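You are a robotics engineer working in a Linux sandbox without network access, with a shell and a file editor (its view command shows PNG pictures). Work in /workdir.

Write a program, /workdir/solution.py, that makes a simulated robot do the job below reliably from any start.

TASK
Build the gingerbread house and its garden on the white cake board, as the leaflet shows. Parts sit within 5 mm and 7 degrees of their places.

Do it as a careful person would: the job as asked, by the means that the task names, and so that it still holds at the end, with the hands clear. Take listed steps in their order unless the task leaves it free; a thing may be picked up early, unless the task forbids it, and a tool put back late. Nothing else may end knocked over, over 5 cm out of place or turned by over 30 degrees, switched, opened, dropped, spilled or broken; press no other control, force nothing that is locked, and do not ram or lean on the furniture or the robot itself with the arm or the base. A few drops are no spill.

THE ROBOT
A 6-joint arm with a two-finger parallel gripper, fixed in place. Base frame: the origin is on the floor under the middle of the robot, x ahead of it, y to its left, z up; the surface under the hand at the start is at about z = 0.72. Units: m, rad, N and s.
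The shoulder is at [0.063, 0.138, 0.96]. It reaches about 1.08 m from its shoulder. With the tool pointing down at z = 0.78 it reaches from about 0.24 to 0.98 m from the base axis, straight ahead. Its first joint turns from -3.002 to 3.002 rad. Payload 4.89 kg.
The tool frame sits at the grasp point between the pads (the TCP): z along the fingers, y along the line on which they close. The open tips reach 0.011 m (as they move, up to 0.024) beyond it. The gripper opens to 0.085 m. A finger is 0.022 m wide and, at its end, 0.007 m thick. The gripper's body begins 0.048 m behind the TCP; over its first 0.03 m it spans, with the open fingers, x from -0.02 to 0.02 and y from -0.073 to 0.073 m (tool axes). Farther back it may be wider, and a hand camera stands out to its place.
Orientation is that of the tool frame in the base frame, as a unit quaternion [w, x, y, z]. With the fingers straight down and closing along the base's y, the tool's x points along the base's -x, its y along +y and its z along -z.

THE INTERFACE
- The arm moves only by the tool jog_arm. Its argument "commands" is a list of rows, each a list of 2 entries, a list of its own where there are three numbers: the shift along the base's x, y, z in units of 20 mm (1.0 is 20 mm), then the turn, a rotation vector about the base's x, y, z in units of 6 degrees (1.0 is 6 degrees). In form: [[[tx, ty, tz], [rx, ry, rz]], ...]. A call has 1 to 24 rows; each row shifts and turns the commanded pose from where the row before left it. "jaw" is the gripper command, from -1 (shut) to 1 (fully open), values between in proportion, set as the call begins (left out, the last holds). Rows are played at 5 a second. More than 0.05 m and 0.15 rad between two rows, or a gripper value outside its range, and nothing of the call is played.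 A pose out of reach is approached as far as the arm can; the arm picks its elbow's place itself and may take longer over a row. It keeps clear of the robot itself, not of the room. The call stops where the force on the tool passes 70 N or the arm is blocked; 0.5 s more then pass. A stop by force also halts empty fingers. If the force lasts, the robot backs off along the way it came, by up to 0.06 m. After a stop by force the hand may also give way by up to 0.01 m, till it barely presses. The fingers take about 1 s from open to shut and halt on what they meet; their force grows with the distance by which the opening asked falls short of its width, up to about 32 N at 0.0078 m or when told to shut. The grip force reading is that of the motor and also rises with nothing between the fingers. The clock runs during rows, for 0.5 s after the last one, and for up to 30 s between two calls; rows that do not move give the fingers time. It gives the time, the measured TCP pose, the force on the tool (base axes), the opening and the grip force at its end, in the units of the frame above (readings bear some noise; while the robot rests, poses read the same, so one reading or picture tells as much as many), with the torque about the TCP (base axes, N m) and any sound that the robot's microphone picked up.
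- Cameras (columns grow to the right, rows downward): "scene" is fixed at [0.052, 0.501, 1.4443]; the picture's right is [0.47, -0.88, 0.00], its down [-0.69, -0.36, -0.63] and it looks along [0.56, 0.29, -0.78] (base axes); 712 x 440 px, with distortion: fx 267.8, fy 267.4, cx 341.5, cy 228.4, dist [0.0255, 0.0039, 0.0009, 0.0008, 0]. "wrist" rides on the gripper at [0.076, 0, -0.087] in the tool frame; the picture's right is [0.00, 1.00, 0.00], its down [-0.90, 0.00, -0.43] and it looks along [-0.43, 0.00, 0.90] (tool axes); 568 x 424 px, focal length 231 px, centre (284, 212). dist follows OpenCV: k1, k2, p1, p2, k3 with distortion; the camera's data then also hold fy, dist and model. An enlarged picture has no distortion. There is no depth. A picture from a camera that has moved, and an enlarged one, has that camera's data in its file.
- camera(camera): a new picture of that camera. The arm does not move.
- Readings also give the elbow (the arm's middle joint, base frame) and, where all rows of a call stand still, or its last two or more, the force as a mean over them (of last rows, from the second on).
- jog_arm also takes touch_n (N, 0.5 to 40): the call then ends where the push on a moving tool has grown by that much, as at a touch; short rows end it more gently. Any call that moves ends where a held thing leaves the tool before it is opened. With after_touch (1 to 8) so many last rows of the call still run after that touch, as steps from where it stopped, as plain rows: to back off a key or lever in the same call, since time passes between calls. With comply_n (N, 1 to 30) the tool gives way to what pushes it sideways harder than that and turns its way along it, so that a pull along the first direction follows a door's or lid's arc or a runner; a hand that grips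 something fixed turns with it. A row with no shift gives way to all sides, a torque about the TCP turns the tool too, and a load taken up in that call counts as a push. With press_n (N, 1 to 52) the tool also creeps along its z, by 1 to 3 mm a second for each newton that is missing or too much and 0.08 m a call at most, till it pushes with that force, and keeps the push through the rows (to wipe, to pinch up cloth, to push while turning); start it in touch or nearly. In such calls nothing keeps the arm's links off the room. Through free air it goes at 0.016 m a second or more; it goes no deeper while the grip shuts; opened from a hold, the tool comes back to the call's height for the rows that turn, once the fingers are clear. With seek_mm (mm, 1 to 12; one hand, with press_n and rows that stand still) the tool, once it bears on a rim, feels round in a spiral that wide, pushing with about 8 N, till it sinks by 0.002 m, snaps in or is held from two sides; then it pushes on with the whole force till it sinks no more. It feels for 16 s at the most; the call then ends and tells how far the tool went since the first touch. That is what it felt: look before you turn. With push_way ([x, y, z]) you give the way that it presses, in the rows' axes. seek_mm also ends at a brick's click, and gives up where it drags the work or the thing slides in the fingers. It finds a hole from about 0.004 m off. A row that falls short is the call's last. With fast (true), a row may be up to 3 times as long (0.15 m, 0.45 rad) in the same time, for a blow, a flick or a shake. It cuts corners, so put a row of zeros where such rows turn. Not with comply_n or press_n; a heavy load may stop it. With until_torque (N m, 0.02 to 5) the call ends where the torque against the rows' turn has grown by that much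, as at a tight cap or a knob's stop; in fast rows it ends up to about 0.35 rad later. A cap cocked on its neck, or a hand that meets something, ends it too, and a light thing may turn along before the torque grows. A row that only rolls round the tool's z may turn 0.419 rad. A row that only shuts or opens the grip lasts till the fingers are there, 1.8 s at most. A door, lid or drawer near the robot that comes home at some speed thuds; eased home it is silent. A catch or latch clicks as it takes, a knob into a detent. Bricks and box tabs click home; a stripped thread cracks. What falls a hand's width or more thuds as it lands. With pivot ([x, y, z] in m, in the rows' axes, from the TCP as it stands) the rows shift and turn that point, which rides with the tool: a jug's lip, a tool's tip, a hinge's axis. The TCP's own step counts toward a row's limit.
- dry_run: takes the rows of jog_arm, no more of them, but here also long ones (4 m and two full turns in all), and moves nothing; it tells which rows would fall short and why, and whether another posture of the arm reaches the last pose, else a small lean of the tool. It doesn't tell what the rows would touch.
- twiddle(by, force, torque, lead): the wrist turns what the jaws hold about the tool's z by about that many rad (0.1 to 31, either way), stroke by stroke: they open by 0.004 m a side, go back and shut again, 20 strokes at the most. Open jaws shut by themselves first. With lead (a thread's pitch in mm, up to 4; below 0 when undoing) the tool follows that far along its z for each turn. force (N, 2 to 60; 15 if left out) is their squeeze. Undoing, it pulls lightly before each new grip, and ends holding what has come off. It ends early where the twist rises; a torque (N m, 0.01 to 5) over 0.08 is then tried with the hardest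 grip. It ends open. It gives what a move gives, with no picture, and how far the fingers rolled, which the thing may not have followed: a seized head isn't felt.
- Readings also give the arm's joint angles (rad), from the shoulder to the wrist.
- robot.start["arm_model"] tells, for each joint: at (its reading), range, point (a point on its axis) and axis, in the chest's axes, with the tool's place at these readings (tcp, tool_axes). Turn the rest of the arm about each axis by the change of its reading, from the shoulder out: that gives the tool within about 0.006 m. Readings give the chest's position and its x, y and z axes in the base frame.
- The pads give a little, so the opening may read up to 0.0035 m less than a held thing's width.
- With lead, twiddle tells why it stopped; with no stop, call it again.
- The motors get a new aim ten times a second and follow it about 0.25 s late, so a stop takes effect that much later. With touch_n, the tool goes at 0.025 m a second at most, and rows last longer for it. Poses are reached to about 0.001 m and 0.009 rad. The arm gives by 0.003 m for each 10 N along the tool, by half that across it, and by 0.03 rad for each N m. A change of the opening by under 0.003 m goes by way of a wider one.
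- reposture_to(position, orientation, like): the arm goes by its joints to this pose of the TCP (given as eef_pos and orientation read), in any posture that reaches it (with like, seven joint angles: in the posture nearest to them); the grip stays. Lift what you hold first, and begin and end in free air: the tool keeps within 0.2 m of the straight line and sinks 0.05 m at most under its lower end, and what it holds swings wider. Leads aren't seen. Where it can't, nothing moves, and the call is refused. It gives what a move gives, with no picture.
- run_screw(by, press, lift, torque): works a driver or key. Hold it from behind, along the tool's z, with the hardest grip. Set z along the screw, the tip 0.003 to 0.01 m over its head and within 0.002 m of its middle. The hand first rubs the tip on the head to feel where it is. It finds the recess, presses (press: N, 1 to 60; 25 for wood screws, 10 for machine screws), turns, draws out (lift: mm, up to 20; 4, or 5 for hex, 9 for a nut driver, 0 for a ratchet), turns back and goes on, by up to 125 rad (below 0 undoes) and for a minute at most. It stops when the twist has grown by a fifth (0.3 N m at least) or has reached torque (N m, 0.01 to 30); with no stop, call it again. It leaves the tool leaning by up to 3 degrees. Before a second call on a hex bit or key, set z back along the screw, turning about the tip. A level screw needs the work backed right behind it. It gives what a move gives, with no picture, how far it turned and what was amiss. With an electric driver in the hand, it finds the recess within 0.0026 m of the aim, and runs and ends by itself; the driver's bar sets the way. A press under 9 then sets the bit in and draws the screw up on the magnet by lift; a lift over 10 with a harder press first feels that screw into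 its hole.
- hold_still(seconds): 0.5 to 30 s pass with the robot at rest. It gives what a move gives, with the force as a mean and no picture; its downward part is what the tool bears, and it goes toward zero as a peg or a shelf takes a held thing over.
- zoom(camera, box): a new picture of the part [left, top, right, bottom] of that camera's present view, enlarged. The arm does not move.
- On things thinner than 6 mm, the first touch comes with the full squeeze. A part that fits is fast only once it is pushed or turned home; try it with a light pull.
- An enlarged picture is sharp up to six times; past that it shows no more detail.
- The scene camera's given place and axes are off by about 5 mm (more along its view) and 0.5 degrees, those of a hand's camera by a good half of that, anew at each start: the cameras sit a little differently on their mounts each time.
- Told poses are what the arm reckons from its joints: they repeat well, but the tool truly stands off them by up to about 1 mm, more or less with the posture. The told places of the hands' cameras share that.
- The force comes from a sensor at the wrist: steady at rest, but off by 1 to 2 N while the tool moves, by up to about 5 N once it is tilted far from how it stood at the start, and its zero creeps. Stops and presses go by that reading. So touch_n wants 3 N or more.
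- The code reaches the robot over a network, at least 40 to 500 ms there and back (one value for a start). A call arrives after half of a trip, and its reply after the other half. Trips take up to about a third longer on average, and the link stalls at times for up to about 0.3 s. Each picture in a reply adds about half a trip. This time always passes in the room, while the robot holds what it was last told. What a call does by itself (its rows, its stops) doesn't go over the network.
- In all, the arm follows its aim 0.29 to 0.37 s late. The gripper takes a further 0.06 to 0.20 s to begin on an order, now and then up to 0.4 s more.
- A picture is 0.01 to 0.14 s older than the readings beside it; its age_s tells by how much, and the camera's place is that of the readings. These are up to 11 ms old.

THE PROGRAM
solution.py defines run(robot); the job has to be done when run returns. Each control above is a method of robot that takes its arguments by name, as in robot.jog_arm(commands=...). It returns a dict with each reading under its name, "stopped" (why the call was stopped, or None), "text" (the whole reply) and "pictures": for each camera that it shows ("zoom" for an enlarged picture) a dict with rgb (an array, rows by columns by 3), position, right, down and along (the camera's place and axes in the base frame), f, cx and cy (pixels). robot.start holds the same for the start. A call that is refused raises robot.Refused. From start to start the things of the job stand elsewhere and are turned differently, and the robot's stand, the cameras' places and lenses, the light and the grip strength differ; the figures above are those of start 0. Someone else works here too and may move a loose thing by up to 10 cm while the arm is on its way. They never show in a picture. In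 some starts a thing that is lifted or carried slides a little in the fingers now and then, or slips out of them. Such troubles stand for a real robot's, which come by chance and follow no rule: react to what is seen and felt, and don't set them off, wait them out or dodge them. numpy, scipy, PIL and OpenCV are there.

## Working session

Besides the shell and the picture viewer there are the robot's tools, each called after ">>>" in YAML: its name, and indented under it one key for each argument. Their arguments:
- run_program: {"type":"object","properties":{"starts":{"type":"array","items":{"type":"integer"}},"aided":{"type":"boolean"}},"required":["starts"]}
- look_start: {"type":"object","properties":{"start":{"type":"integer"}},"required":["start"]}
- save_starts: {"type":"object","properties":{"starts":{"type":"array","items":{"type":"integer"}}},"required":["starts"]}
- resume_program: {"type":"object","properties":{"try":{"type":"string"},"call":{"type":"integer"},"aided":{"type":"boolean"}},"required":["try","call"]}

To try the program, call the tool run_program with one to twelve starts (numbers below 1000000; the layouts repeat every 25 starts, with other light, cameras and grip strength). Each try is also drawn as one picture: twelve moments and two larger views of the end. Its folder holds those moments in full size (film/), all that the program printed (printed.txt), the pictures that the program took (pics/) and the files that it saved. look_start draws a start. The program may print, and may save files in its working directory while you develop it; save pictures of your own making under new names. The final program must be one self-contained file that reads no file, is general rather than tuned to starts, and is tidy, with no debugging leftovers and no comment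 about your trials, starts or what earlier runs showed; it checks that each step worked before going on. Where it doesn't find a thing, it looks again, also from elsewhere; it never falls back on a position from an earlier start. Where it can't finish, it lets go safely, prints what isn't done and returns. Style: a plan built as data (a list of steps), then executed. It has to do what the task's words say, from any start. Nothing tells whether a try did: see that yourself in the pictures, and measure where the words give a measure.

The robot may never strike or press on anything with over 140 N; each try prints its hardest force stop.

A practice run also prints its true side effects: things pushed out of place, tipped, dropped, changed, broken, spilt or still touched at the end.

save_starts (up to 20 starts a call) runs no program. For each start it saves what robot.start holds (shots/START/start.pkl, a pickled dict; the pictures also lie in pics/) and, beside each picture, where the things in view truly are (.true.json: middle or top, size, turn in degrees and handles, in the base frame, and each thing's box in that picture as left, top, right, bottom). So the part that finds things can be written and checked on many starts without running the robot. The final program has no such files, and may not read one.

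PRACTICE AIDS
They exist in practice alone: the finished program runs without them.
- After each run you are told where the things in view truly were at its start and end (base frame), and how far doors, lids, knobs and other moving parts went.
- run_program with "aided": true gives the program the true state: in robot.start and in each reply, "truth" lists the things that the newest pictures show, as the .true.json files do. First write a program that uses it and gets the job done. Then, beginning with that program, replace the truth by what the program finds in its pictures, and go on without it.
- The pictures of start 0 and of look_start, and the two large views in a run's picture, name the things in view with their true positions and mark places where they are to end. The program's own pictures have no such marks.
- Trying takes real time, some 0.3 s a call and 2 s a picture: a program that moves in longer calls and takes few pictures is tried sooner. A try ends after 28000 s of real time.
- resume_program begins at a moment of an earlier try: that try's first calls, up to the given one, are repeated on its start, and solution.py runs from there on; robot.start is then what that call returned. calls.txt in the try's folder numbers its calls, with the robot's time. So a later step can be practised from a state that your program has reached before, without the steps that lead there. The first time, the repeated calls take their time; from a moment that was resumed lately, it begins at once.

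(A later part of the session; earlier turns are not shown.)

View /workdir/pics/scenes0.png

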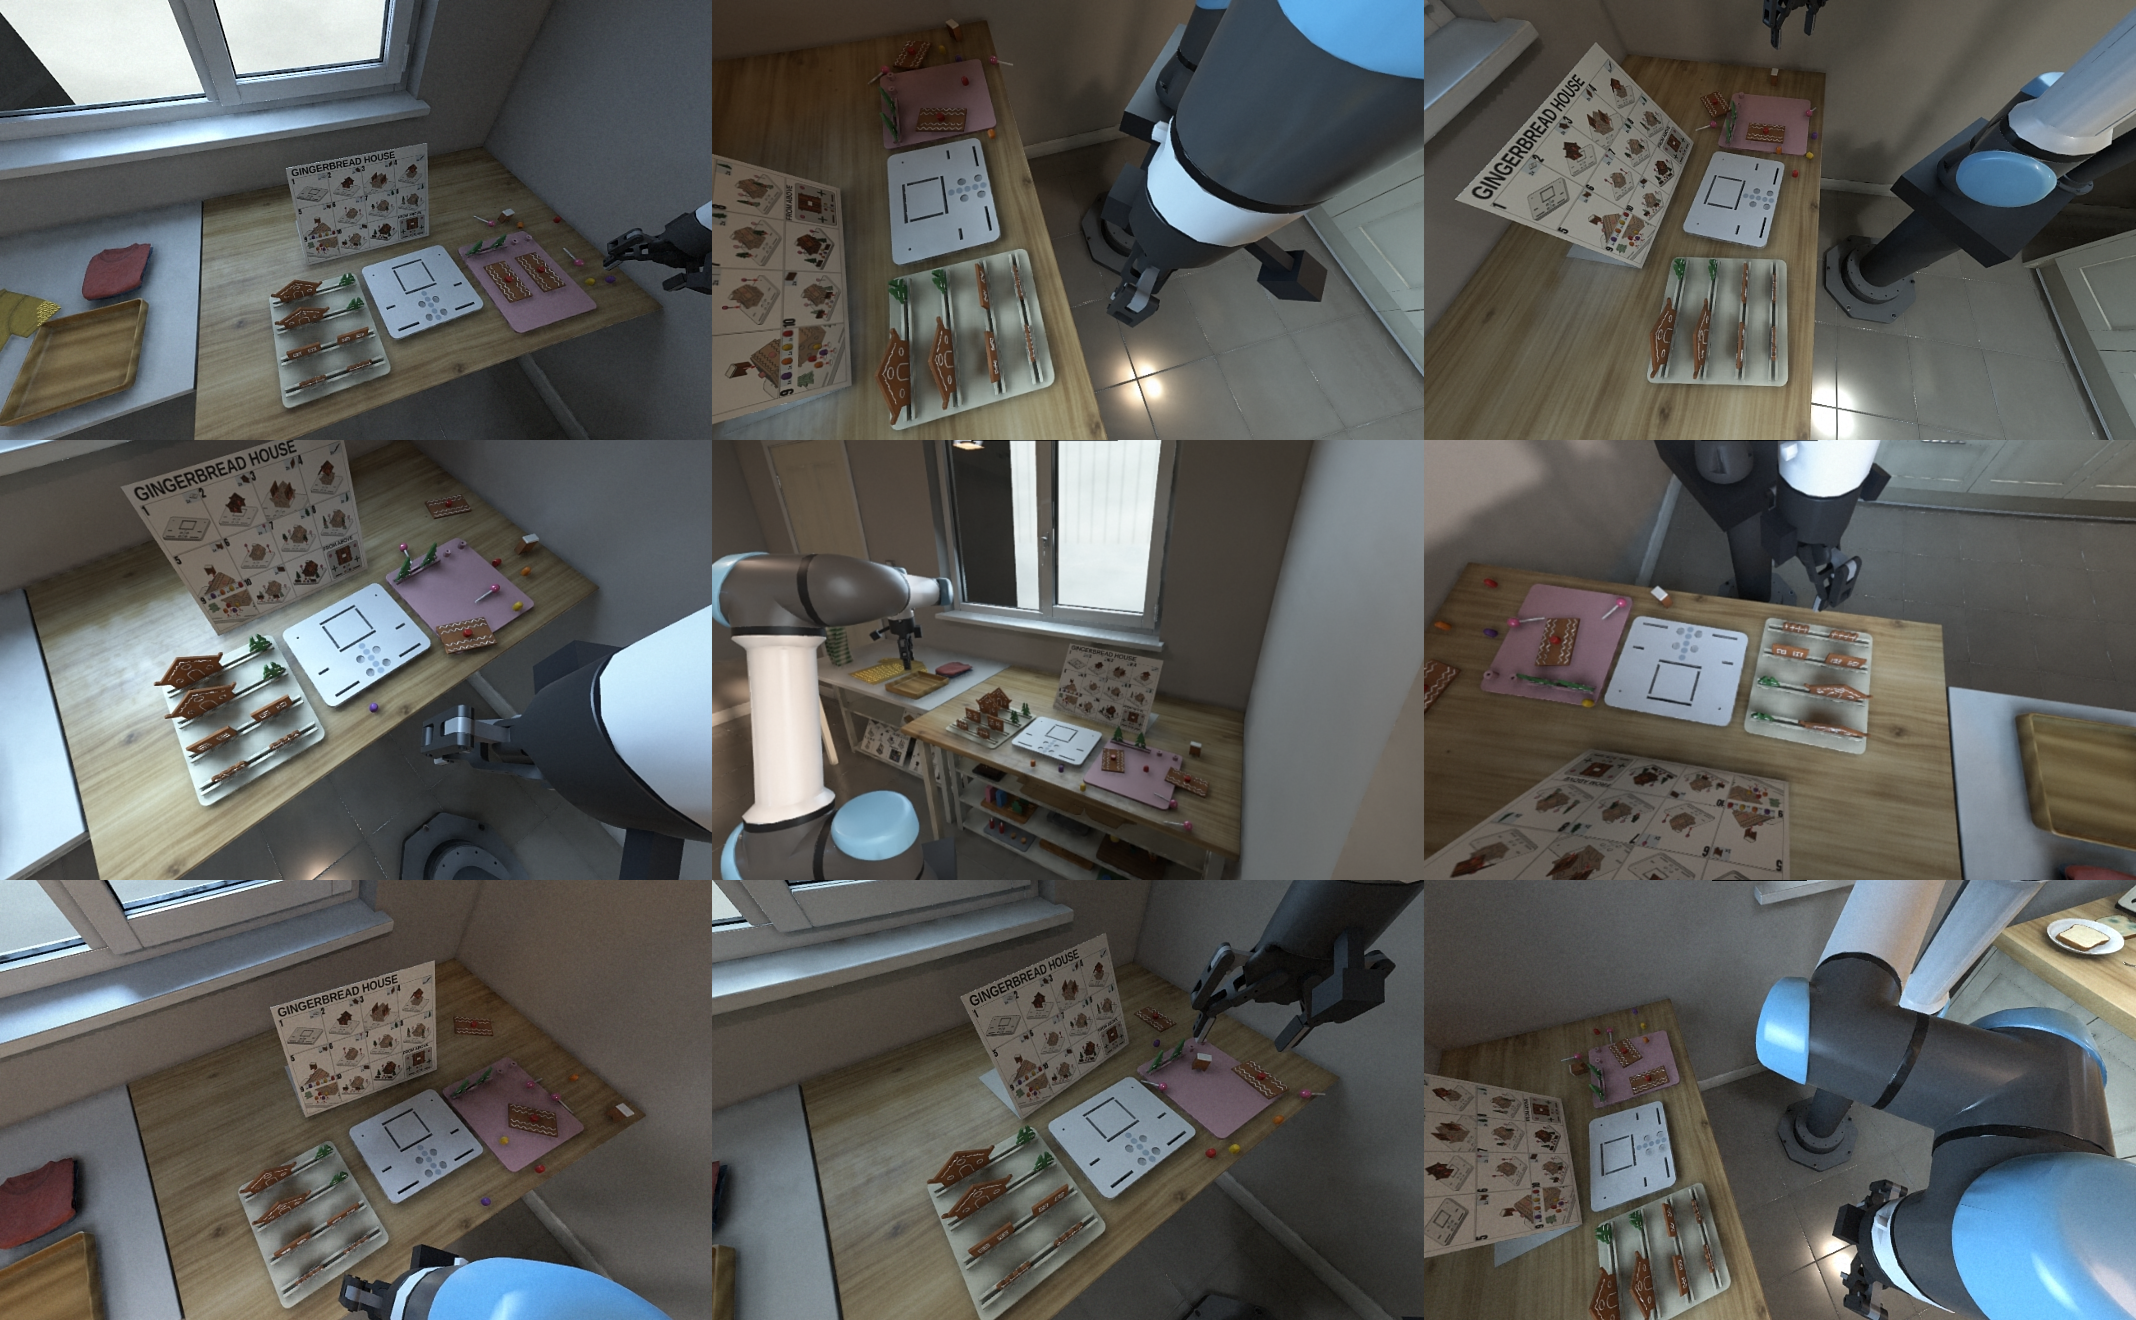

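View /workdir/pics/scenes1.png

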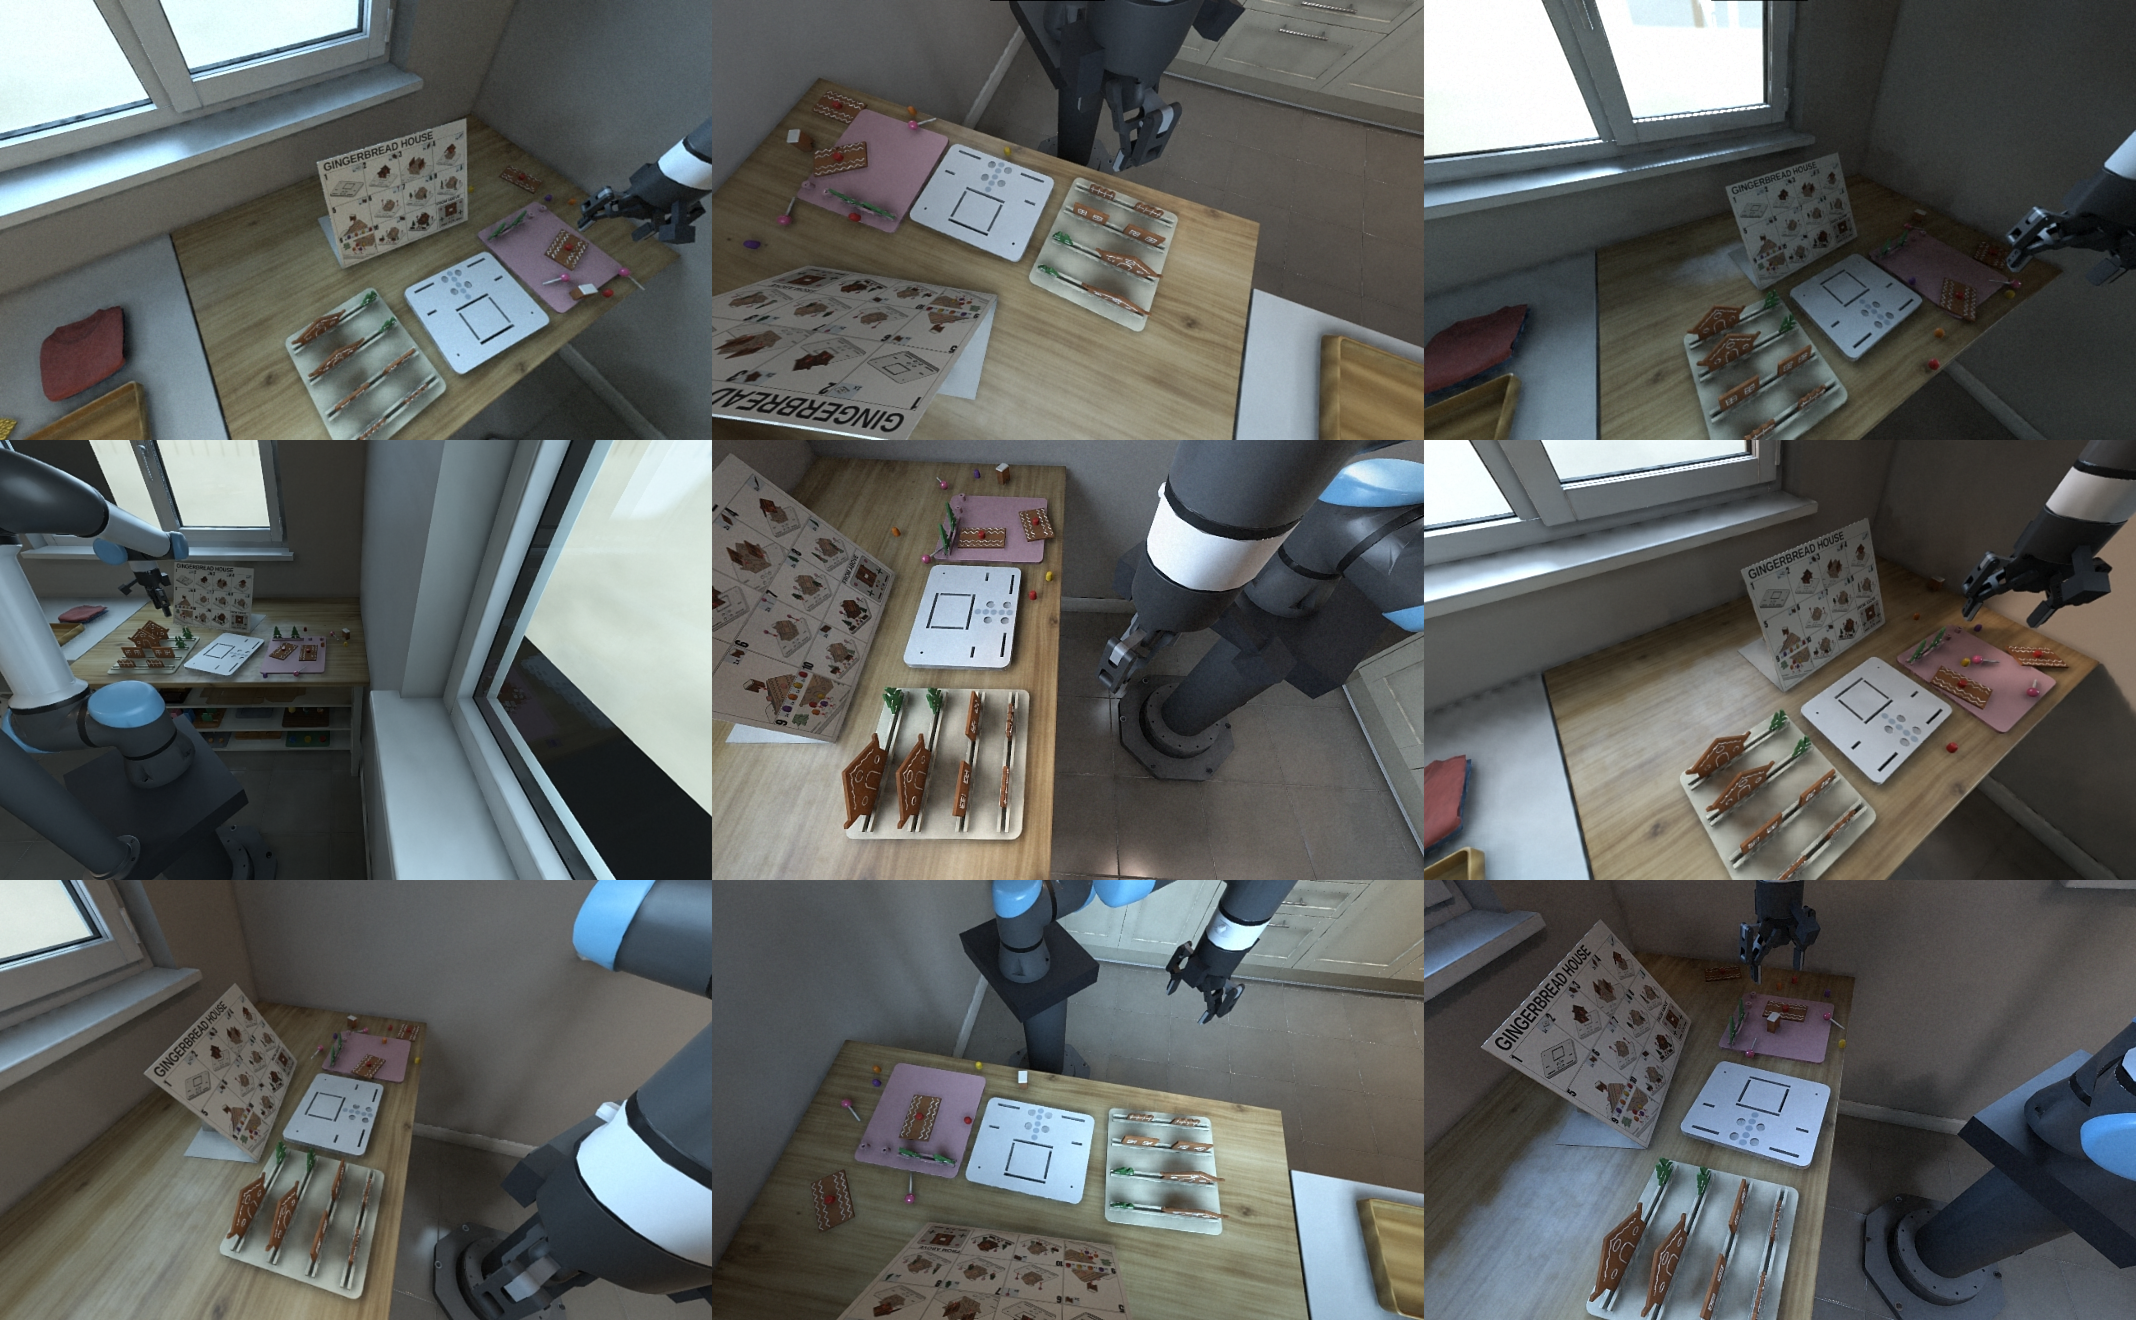

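View /workdir/pics/scenes2.png

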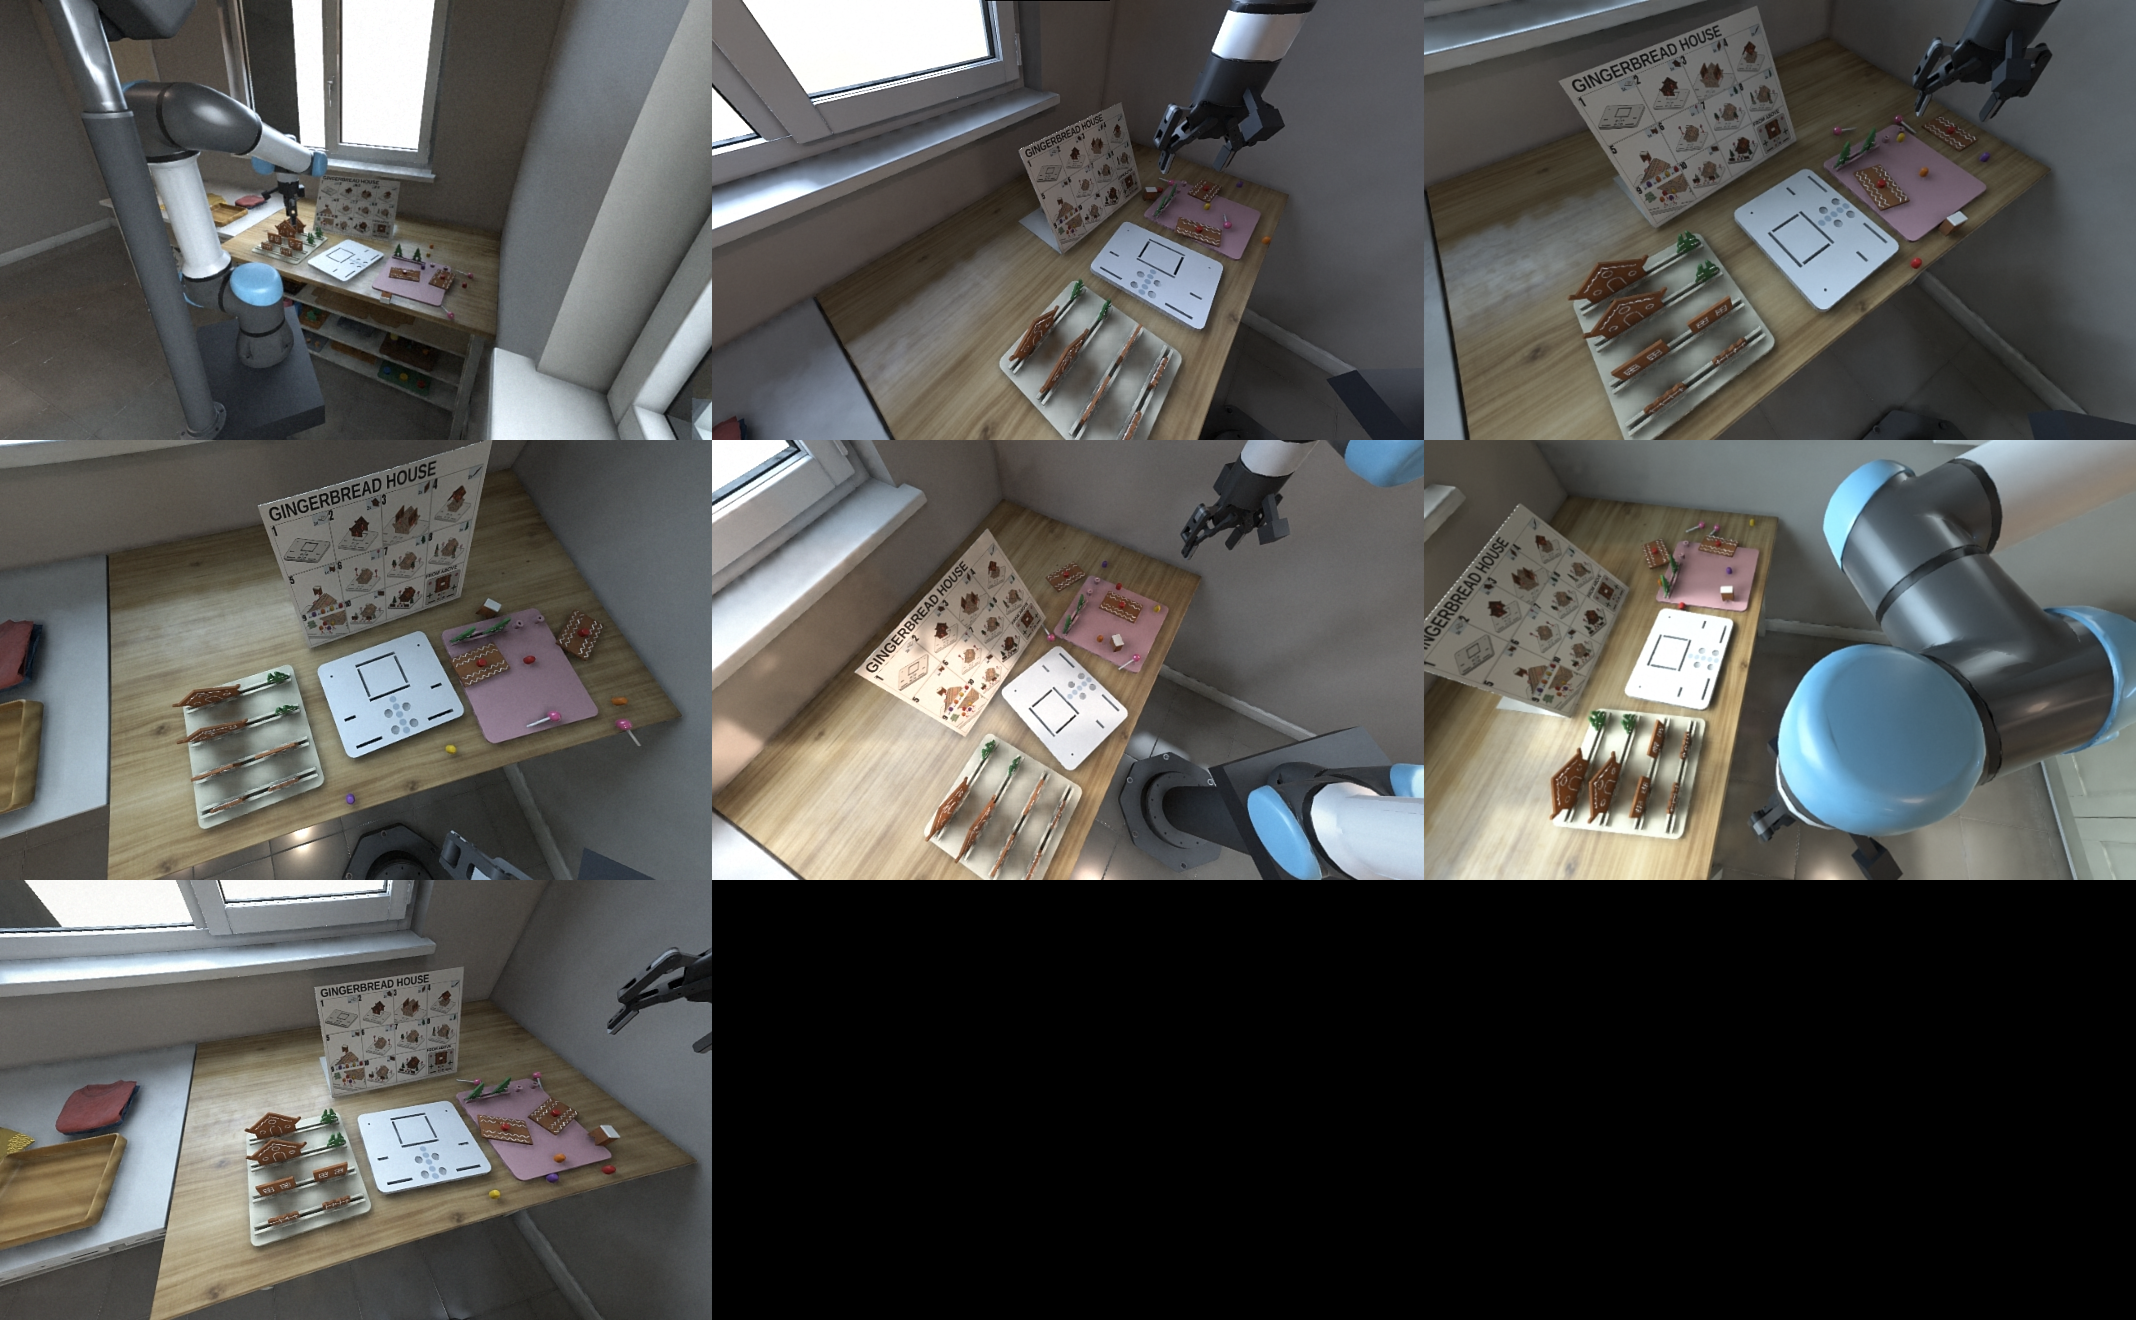

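```bash
mkdir -p /workdir/dev; cd /workdir; cat > dev/base.py <<'E'
import numpy as np, cv2, pickle, math
from scipy.spatial.transform import Rotation as Rot

def quat_R(q): return Rot.from_quat([q[1],q[2],q[3],q[0]]).as_matrix()
def Rz(a): return Rot.from_rotvec([0,0,a]).as_matrix()
DOWN=np.diag([-1.,1,-1])
CAM_P=np.array([0.076,0,-0.087]); CAM_A=np.array([-0.43,0,0.903])
class Arm:
    def __init__(s,robot):
        s.r=robot; s.last=robot.start; s.p=np.array(robot.start['eef_pos']); s.R=quat_R(robot.start['orientation']); s.n=0
    def move(s,p,R=None,step=0.04,rstep=0.13,**kw):
        R=s.R if R is None else R
        d=np.array(p)-s.p; w=Rot.from_matrix(R@s.R.T).as_rotvec()
        n=max(1,int(np.ceil(max(np.linalg.norm(d)/step,np.linalg.norm(w)/rstep))))
        row=[list(d/n/0.02),list(np.degrees(w)/n/6)]
        while n>0:
            k=min(n,24); n-=k
            s.last=s.r.jog_arm(commands=[row]*k,**kw)
        s.p=np.array(p,float); s.R=R
        if s.last['stopped']: print('stopped',s.last['stopped'])
        return s.last
    def look(s,target,dist,az,el):
        """camera looks at target from dist; az: heading of view; el: angle below the horizon"""
        a=np.array([np.cos(az)*np.cos(el),np.sin(az)*np.cos(el),-np.sin(el)])
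        pitch=(np.pi/2-el)-np.arctan2(0.43,0.903)
        R=Rz(az)@Rot.from_rotvec([0,-pitch,0]).as_matrix()@DOWN
        return s.move(np.array(target)-a*dist-R@CAM_P,R)
    def save(s,rep,name):
        pickle.dump(rep,open(f'{name}.pkl','wb'))
E
python3 - <<'E'
import pickle,numpy as np
s=pickle.load(open('/workdir/shots/0/start.pkl','rb'));p=s['pictures']['scene']
def ray(u,v): return p['along']+p['right']*(u-p['cx'])/p['f']+p['down']*(v-p['cy'])/p['f']
for u,v in [(302,262),(428,237),(195,400),(202,202),(486,148),(655,310)]:
    r=ray(u,v);P=p['position']+r*(0.72-p['position'][2])/r[2];print(P,(P[0]-P[1])/2**.5,(P[0]+P[1])/2**.5)
for u,v in [(286,167),(428,143)]:
  for z in (1.0,1.05):
    r=ray(u,v);P=p['position']+r*(z-p['position'][2])/r[2];print(P,(P[0]-P[1])/2**.5,(P[0]+P[1])/2**.5)
E
```

```text
[0.39479989 0.8229784  0.72      ] -0.30276792751044934 0.8610992901207193
[0.67824907 0.49848392 0.72      ] 0.12711315863117806 0.8320758769465469
[-0.03103135  0.83682093  0.72      ] -0.6136642364315209 0.5697792780123445
[0.44214511 1.30493542 0.72      ] -0.6100848797985521 1.235372491536851
[1.30988227 0.40905669 0.72      ] 0.6369798731744689 1.2154733960192794
[ 0.72259604 -0.13617875  0.72      ] 0.6072454758828006 0.41465964043733006
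[0.4889648  0.89641201 1.        ] -0.28810868864993205 0.9796093357585222
[0.43979028 0.8519137  1.05      ] -0.2914152670994964 0.9133726391838696
[0.77119497 0.59711029 1.        ] 0.12309645183970784 0.9675379281312838
[0.69025923 0.58629437 1.05      ] 0.07351425550924777 0.9026597064190259
```

```bash
cd /workdir; cat dev/base.py > solution.py; cat >> solution.py <<'E'
def uv(u,v,z): return np.array([(u+v)/2**.5,(v-u)/2**.5,z])
def run(robot):
    a=Arm(robot)
    a.move([0.45,0.3,1.0])
    rep=a.look(uv(-0.087,0.91,0.87),0.33,np.pi/4,np.radians(25))
    print(rep['text']); print(rep.keys(), rep['pictures'].keys())
    r=robot.camera(camera='wrist'); print(r['text']); print(r.keys())
    for j in range(3):
        for i in range(3):
            x=120+i*110; y=60+j*85
            r=robot.zoom(camera='wrist',box=[x,y,x+130,y+97])
    print(r['text']); print({k:(v if k!='rgb' else v.shape) for k,v in r['pictures']['zoom'].items()})
    print(r.get('truth'))
E
```

```text
(no output)
```

>>> run_program:
  starts: [0]
  aided: true

```text
start 0: the program ran to its end; ended at 9 s after 12 calls; force stops 0; side effects: none; picture: runs/004_start0/film.png
truly, at the start (base frame, m): slotted cake board middle [0.48, 0.476, 0.729], turned -43.0 degrees; gingerbread gable middle [0.235, 0.709, 0.781], turned -45.0 degrees; gingerbread wall middle [0.172, 0.665, 0.759], turned -45.0 degrees; gingerbread roof middle [0.622, 0.259, 0.738], turned -45.0 degrees; gingerbread fence middle [0.13, 0.615, 0.751], turned -45.0 degrees; tree biscuit foot middle [0.333, 0.609, 0.762], turned -45.0 degrees; tree biscuit tip middle [0.672, 0.365, 0.766], turned -45.0 degrees; pink lollipop middle [0.837, 0.357, 0.727], turned -18.0 degrees; gingerbread gable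 middle [0.288, 0.762, 0.781], turned -45.0 degrees; gingerbread wall middle [0.257, 0.58, 0.759], turned -45.0 degrees; gingerbread roof middle [0.702, 0.18, 0.738], turned -45.0 degrees; gingerbread fence middle [0.208, 0.537, 0.751], turned -45.0 degrees; tree biscuit foot middle [0.387, 0.662, 0.762], turned -45.0 degrees; tree biscuit tip middle [0.73, 0.307, 0.766], turned -45.0 degrees; pink lollipop middle [0.812, 0.093, 0.727], turned -56.0 degrees; gingerbread chimney middle [0.879, 0.298, 0.741], turned 143.0 degrees
truly, at the end (base frame, m): slotted cake board middle [0.48, 0.476, 0.729], turned -43.0 degrees; gingerbread gable middle [0.235, 0.709, 0.781], turned -45.0 degrees; gingerbread wall middle [0.172, 0.665, 0.759], turned -45.0 degrees; gingerbread fence middle [0.13, 0.615, 0.751], turned -45.0 degrees; tree biscuit foot middle [0.333, 0.609, 0.762], turned -45.0 degrees; pink lollipop middle [0.837, 0.357, 0.727], turned -18.0 degrees; gingerbread gable middle [0.288, 0.762, 0.781], turned -45.0 degrees; gingerbread wall middle [0.257, 0.58, 0.759], turned -45.0 degrees; gingerbread fence middle [0.208, 0.537, 0.751], turned -45.0 degrees; tree biscuit foot middle [0.387, 0.662, 0.762], turned -45.0 degrees; red gumdrop middle [0.959, 0.139, 0.73], turned -47.0 degrees; leaflet middle [0.605, 0.723, 0.853], turned -45.0 degrees; cream biscuit board middle [0.247, 0.654, 0.729], turned -45.0 degrees
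]), 'along': array([ 0.6408,  0.6422, -0.4206]), 'f': 1009.6, 'cx': -244.7, 'cy': -78.6, 'age_s': 0.038, 'rgb': (424, 568, 3)}
[{'name': 'slotted cake board', 'centre': [0.48, 0.476, 0.729], 'size': [0.28, 0.22, 0.018], 'yaw': -43.0, 'tilt': 0, 'foot_top_z': [0.72, 0.738]}, {'name': 'gingerbread gable', 'centre': [0.235, 0.709, 0.781], 'size': [0.139, 0.006, 0.105], 'yaw': -45.0, 'tilt': 0, 'foot_top_z': [0.729, 0.834]}, {'name': 'gingerbread wall', 'centre': [0.172, 0.665, 0.759], 'size': [0.078, 0.006, 0.06], 'yaw': -45.0, 'tilt': 0, 'foot_top_z': [0.729, 0.789]}, {'name': 'gingerbread roof', 'centre': [0.622, 0.259, 0.738], 'size': [0.074, 0.12, 0.019], 'yaw': -45.0, 'tilt': 0, 'foot_top_z': [0.729, 0.748]}, {'name': 'gingerbread fence', 'centre': [0.13, 0.615, 0.751], 'size': [0.06, 0.006, 0.044], 'yaw': -45.0, 'tilt': 0, 'foot_top_z': [0.729, 0.773]}, {'name': 'tree biscuit foot', 'centre': [0.333, 0.609, 0.762], 'size': [0.05, 0.006, 0.067], 'yaw': -45.0, 'tilt': 0, 'foot_top_z': [0.729, 0.796]}, {'name': 'tree biscuit tip', 'centre': [0.672, 0.365, 0.766], 'size': [0.05, 0.006, 0.075], 'yaw': -45.0, 'tilt': 0, 'foot_top_z': [0.729, 0.804]}, {'name': 'pink lollipop', 'centre': [0.837, 0.357, 0.727], 'size': [0.023, 0.023, 0.072], 'yaw': -18.0, 'tilt': 82, 'foot_top_z': [0.709, 0.745]}, {'name': 'gingerbread gable', 'centre': [0.288, 0.762, 0.781], 'size': [0.139, 0.006, 0.105], 'yaw': -45.0, 'tilt': 0, 'foot_top_z': [0.729, 0.834]}, {'name': 'gingerbread wall', 'centre': [0.257, 0.58, 0.759], 'size': [0.078, 0.006, 0.06], 'yaw': -45.0, 'tilt': 0, 'foot_top_z': [0.729, 0.789]}, {'name': 'gingerbread roof', 'centre': [0.702, 0.18, 0.738], 'size': [0.074, 0.12, 0.019], 'yaw': -45.0, 'tilt': 0, 'foot_top_z': [0.729, 0.748]}, {'name': 'gingerbread fence', 'centre': [0.208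, 0.537, 0.751], 'size': [0.06, 0.006, 0.044], 'yaw': -45.0, 'tilt': 0, 'foot_top_z': [0.729, 0.773]}, {'name': 'tree biscuit foot', 'centre': [0.387, 0.662, 0.762], 'size': [0.05, 0.006, 0.067], 'yaw': -45.0, 'tilt': 0, 'foot_top_z': [0.729, 0.796]}, {'name': 'tree biscuit tip', 'centre': [0.73, 0.307, 0.766], 'size': [0.05, 0.006, 0.075], 'yaw': -45.0, 'tilt': 0, 'foot_top_z': [0.729, 0.804]}, {'name': 'pink lollipop', 'centre': [0.812, 0.093, 0.727], 'size': [0.023, 0.023, 0.072], 'yaw': -56.0, 'tilt': 82, 'foot_top_z': [0.709, 0.745]}, {'name': 'gingerbread chimney', 'centre': [0.879, 0.298, 0.741], 'size': [0.035, 0.023, 0.043], 'yaw': 143.0, 'tilt': 0, 'foot_top_z': [0.72, 0.763]}]
```

```bash
cd /workdir; ls -R runs/004_start0; cat runs/004_start0/calls.txt; head -c 2500 runs/004_start0/printed.txt
```

```text
runs/004_start0:
calls.txt
film
film.png
pics
printed.txt
solution.py

runs/004_start0/film:
00_0s.png
01_0s.png
02_0s.png
03_5s.png
04_5s.png
05_5s.png
06_5s.png
07_5s.png
08_5s.png
09_9s.png
10_9s.png
11_9s.png

runs/004_start0/pics:
000_scene.json
000_scene.png
000_wrist.json
000_wrist.png
003_wrist.json
003_wrist.png
004_zoom.json
004_zoom.png
006_zoom.json
006_zoom.png
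007_zoom.json
007_zoom.png
008_zoom.json
008_zoom.png
009_zoom.json
009_zoom.png
010_zoom.json
010_zoom.png
011_zoom.json
011_zoom.png
012_zoom.json
012_zoom.png
013_zoom.json
013_zoom.png
1 2.0 s jog_arm
2 4.5 s jog_arm
3 4.8 s camera
4 5.2 s zoom
5 5.7 s zoom
6 6.2 s zoom
7 6.7 s zoom
8 7.1 s zoom
9 7.6 s zoom
10 8.0 s zoom
11 8.4 s zoom
12 8.9 s zoom
clock: 4.5
eef_pos: [0.45, 0.5744, 0.9898]
orientation: [0.312, -0.361, 0.87, 0.128]
contact_force: [0.2, -0.5, -0.9]
torque: [0.17, 0.04, -0.08]
opening: 0.0851
finger_force: 0.1
joint angles: [0.78, 0.349, 0.0, 1.901, 2.936, 1.571, -0.005]
elbow: [0.158, 0.1069, 1.3591]
joints allow a turn about the tool's z of: [2.967, -2.967]
chest position: [0.0, 0.0002, 0.96]
chest axes: [[1.0, 0.0001, 0.0], [-0.0001, 1.0, 0.0], [0.0, 0.0, 1.0]]
dict_keys(['stopped', 'text', 'clock', 'eef_pos', 'orientation', 'contact_force', 'torque', 'opening', 'finger_force', 'joint angles', 'elbow', "joints allow a turn about the tool's z of", 'chest position', 'chest axes', 'truth', 'pictures']) dict_keys([])
taken
dict_keys(['stopped', 'text', 'taken', 'truth', 'pictures'])
4.37 times; it has an f, cx and cy of its own
{'position': array([0.37  , 0.4936, 1.0077]), 'right': array([-7.080e-01,  7.062e-01, -7.000e-04]), 'down': array([0.2966, 0.2982, 0.9073]), 'along': array([ 0.6408,  0.6422, -0.4206]), 'f': 1009.6, 'cx': -244.7, 'cy': -78.6, 'age_s': 0.038, 'rgb': (424, 568, 3)}
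[{'name': 'slotted cake board', 'centre': [0.48, 0.476, 0.729], 'size': [0.28, 0.22, 0.018], 'yaw': -43.0, 'tilt': 0, 'foot_top_z': [0.72, 0.738]}, {'name': 'gingerbread gable', 'centre': [0.235, 0.709, 0.781], 'size': [0.139, 0.006, 0.105], 'yaw': -45.0, 'tilt': 0, 'foot_top_z': [0.729, 0.834]}, {'name': 'gingerbread wall', 'centre': [0.172, 0.665, 0.759], 'size': [0.078, 0.006, 0.06], 'yaw': -45.0, 'tilt': 0, 'foot_top_z': [0.729, 0.789]}, {'name': 'gingerbread roof', 'centre': [0.622, 0.259, 0.738], 'size': [0.074, 0.12, 0.019], 'yaw': -45.0, 'tilt': 0, 'foot_top_z': [0.729, 0.748]}, {'name': 'gingerbread fence', 'centre': [0.13, 0.615, 0.751], 'size': [0.06, 0.006, 0.044], 'yaw': -45.0, 'tilt': 0, 'foot_top_z': [0.729, 0.773]}, {'name': 'tree biscuit foot', 'centre': [0.333, 0.609, 0.762], 'size': [0.05, 0.006, 0.067], 'yaw': -45.0, 'tilt': 0, 'foot_top_z': [0.729, 0.796]}, {'name': 'tree biscuit tip', 'centre': [0.672, 0.365, 0.766], 'size': [0.05, 0.006, 0.075], 'yaw': -45.0, 'tilt': 0, 'foot_top_z': [0.729, 0.804]}, {'name': 'pink lollipop', 'centre': [0.837, 0.357, 0.727], 'size': [0.023, 0.023, 0.072], 'yaw': -18.0, 'tilt': 82, 'foot_top_z': [0.709, 0.745]}, {'name': 'gingerbread gable', 'centre': [0.288, 0.762, 0.781], 'size': [0.139, 0.006, 0.105], 'yaw': -45.0, 'tilt': 0, 'foot_top_z': [0.729, 0.834]}, {'name': 'gingerbread wall', 'centre': [0.257, 0.58, 0.759], 'size': [0.078, 0.006, 0.06], 
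```

View /workdir/runs/004_start0/film.png

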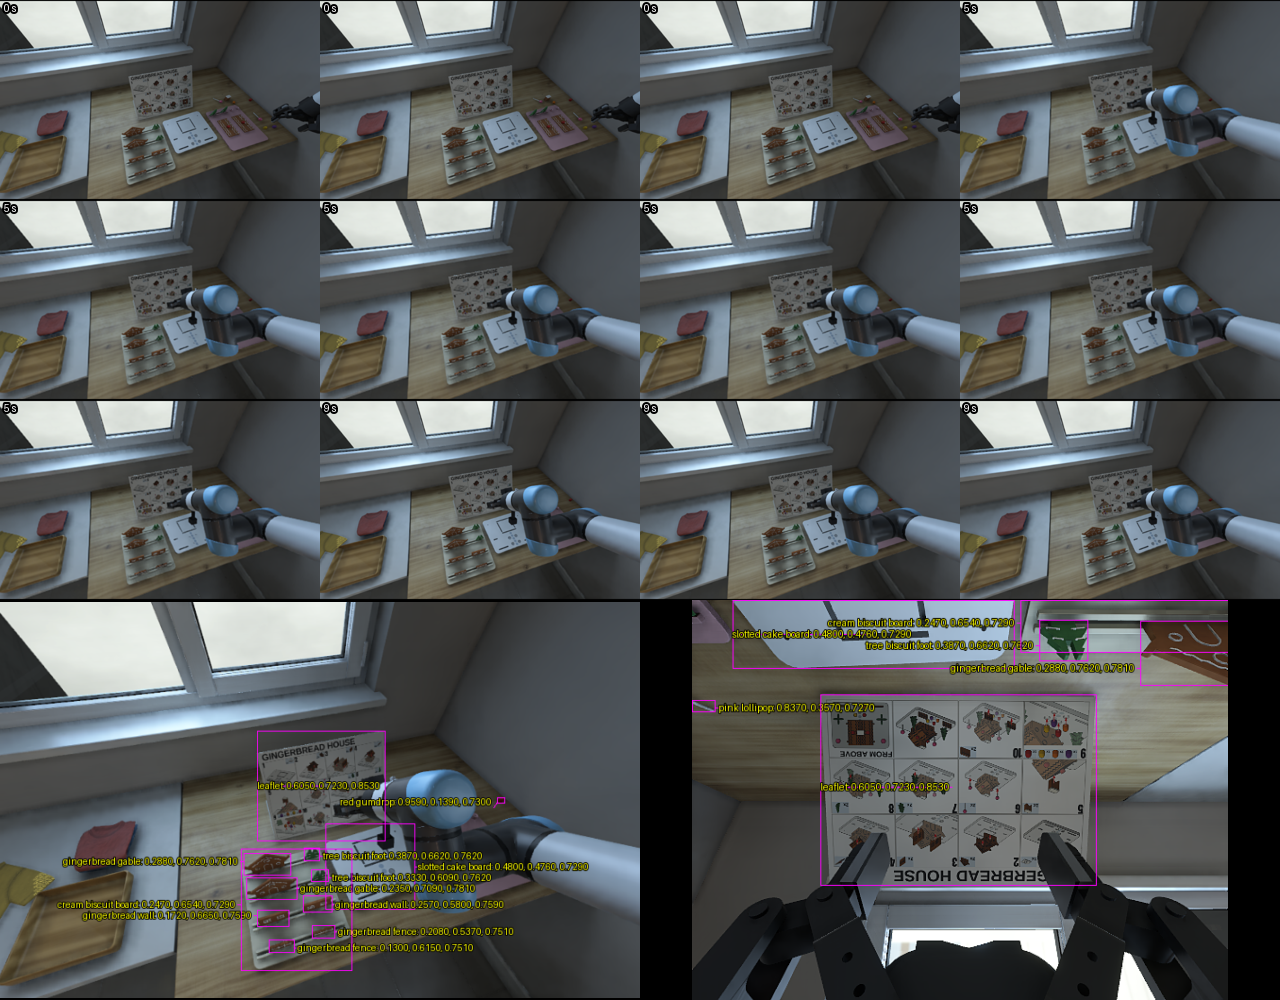

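```bash
cd /workdir; cat > dev/vis.py <<'E'
import json,numpy as np,cv2,glob,os
def load(path):
    d=json.load(open(path.replace('.png','.json')))
    for k in ('position','right','down','along'): d[k]=np.array(d[k],float)
    d['rgb']=cv2.imread(path)[:,:,::-1].copy()
    return d
def mosaic(paths,out,cols=3,rot=False,gain=1.0,scale=1.0):
    ims=[cv2.imread(p) if isinstance(p,str) else p for p in paths]
    if rot: ims=[cv2.rotate(i,cv2.ROTATE_180) for i in ims]
    if scale!=1: ims=[cv2.resize(i,None,fx=scale,fy=scale,interpolation=cv2.INTER_CUBIC if scale>1 else cv2.INTER_AREA) for i in ims]
    h=max(i.shape[0] for i in ims); w=max(i.shape[1] for i in ims)
    rows=(len(ims)+cols-1)//cols
    W=np.zeros((rows*h,cols*w,3),np.uint8)
    for k,i in enumerate(ims):
        W[(k//cols)*h:(k//cols)*h+i.shape[0],(k%cols)*w:(k%cols)*w+i.shape[1]]=np.clip(i*float(gain),0,255)
    cv2.imwrite(out,W)
E
python3 -c "
import sys;sys.path.insert(0,'dev')
from vis import *
mosaic(sorted(glob.glob('runs/004_start0/pics/*zoom.png'))[::-1],'pics/m.png',3,True,1.8)"
```

```text
(no output)
```

View /workdir/pics/m.png

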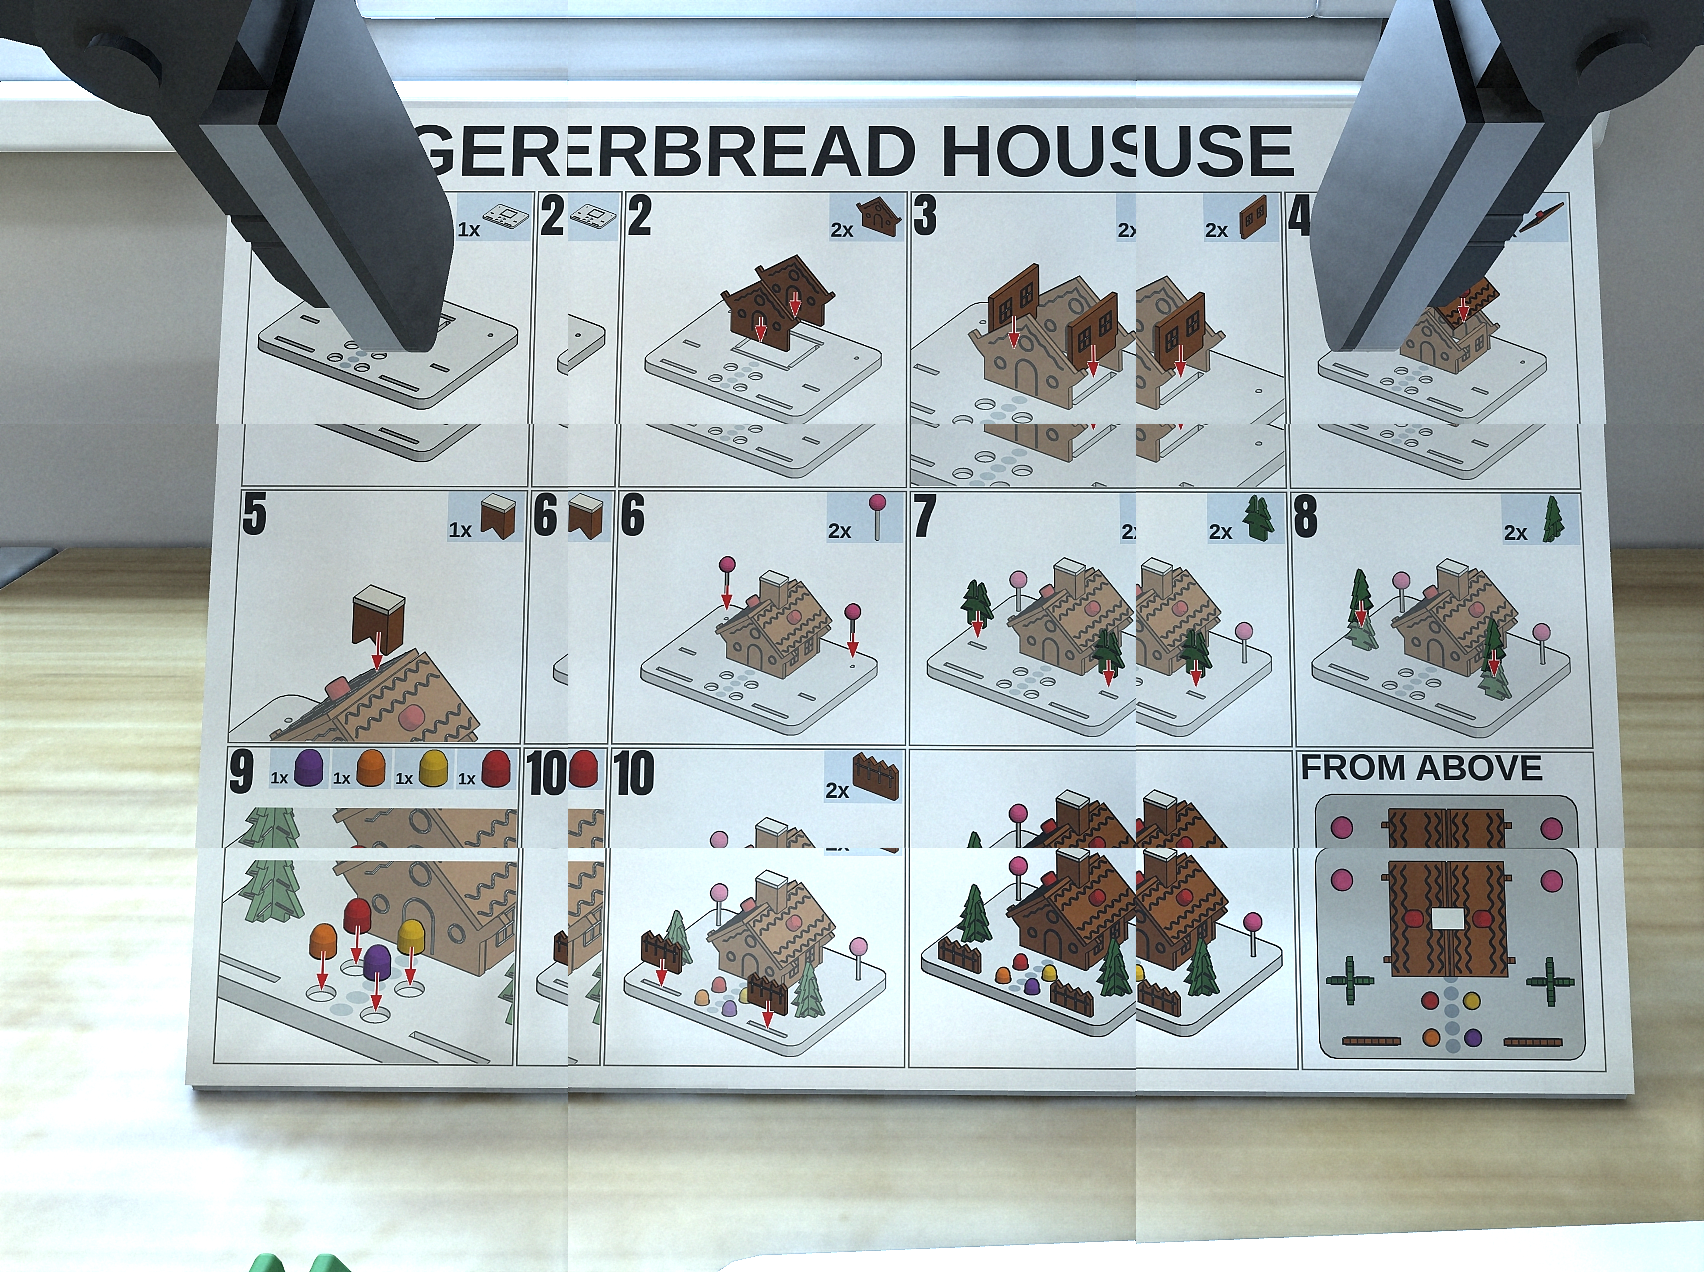

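```bash
cd /workdir; cat >> dev/base.py <<'E'
    def proj(s,P):
        R=quat_R(s.last['orientation']); c=np.array(s.last['eef_pos'])+R@CAM_P
        d=R.T@(np.array(P)-c); z=d@CAM_A
        return 284+231.1*d[1]/z, 212+231.1*(d@np.array([-0.903,0,-0.43]))/z, z
    def zoomat(s,P,width):
        x,y,z=s.proj(P); w=max(231.1*width/z,568/6); h=w*424/568
        x=np.clip(x,w/2,568-w/2); y=np.clip(y,h/2,424-h/2)
        return s.r.zoom(camera='wrist',box=[float(x-w/2),float(y-h/2),float(x+w/2),float(y+h/2)])
def uv(u,v,z): return np.array([(u+v)/2**.5,(v-u)/2**.5,z])
E
cat dev/base.py > solution.py; cat >> solution.py <<'E'
def run(robot):
    a=Arm(robot)
    a.move([0.45,0.3,1.0])
    def L(x,y): return np.array([0.605,0.723,0.853])+uv(x,y*np.sin(0.45),y*np.cos(0.45))
    for y in (0.07,-0.015,-0.1):
        for xc in (-0.1,0.1):
            a.look(L(xc,y+0.03),0.23,np.pi/4,np.radians(35))
            for x in (-0.05,0.05): a.zoomat(L(xc+x,y),0.125)
    a.move([0.45,0.45,1.0],Rz(np.pi/4)@DOWN)
    r=robot.camera(camera='wrist')
    seen={}
    for t in r['truth']: print(t)
E
```

```text
(no output)
```

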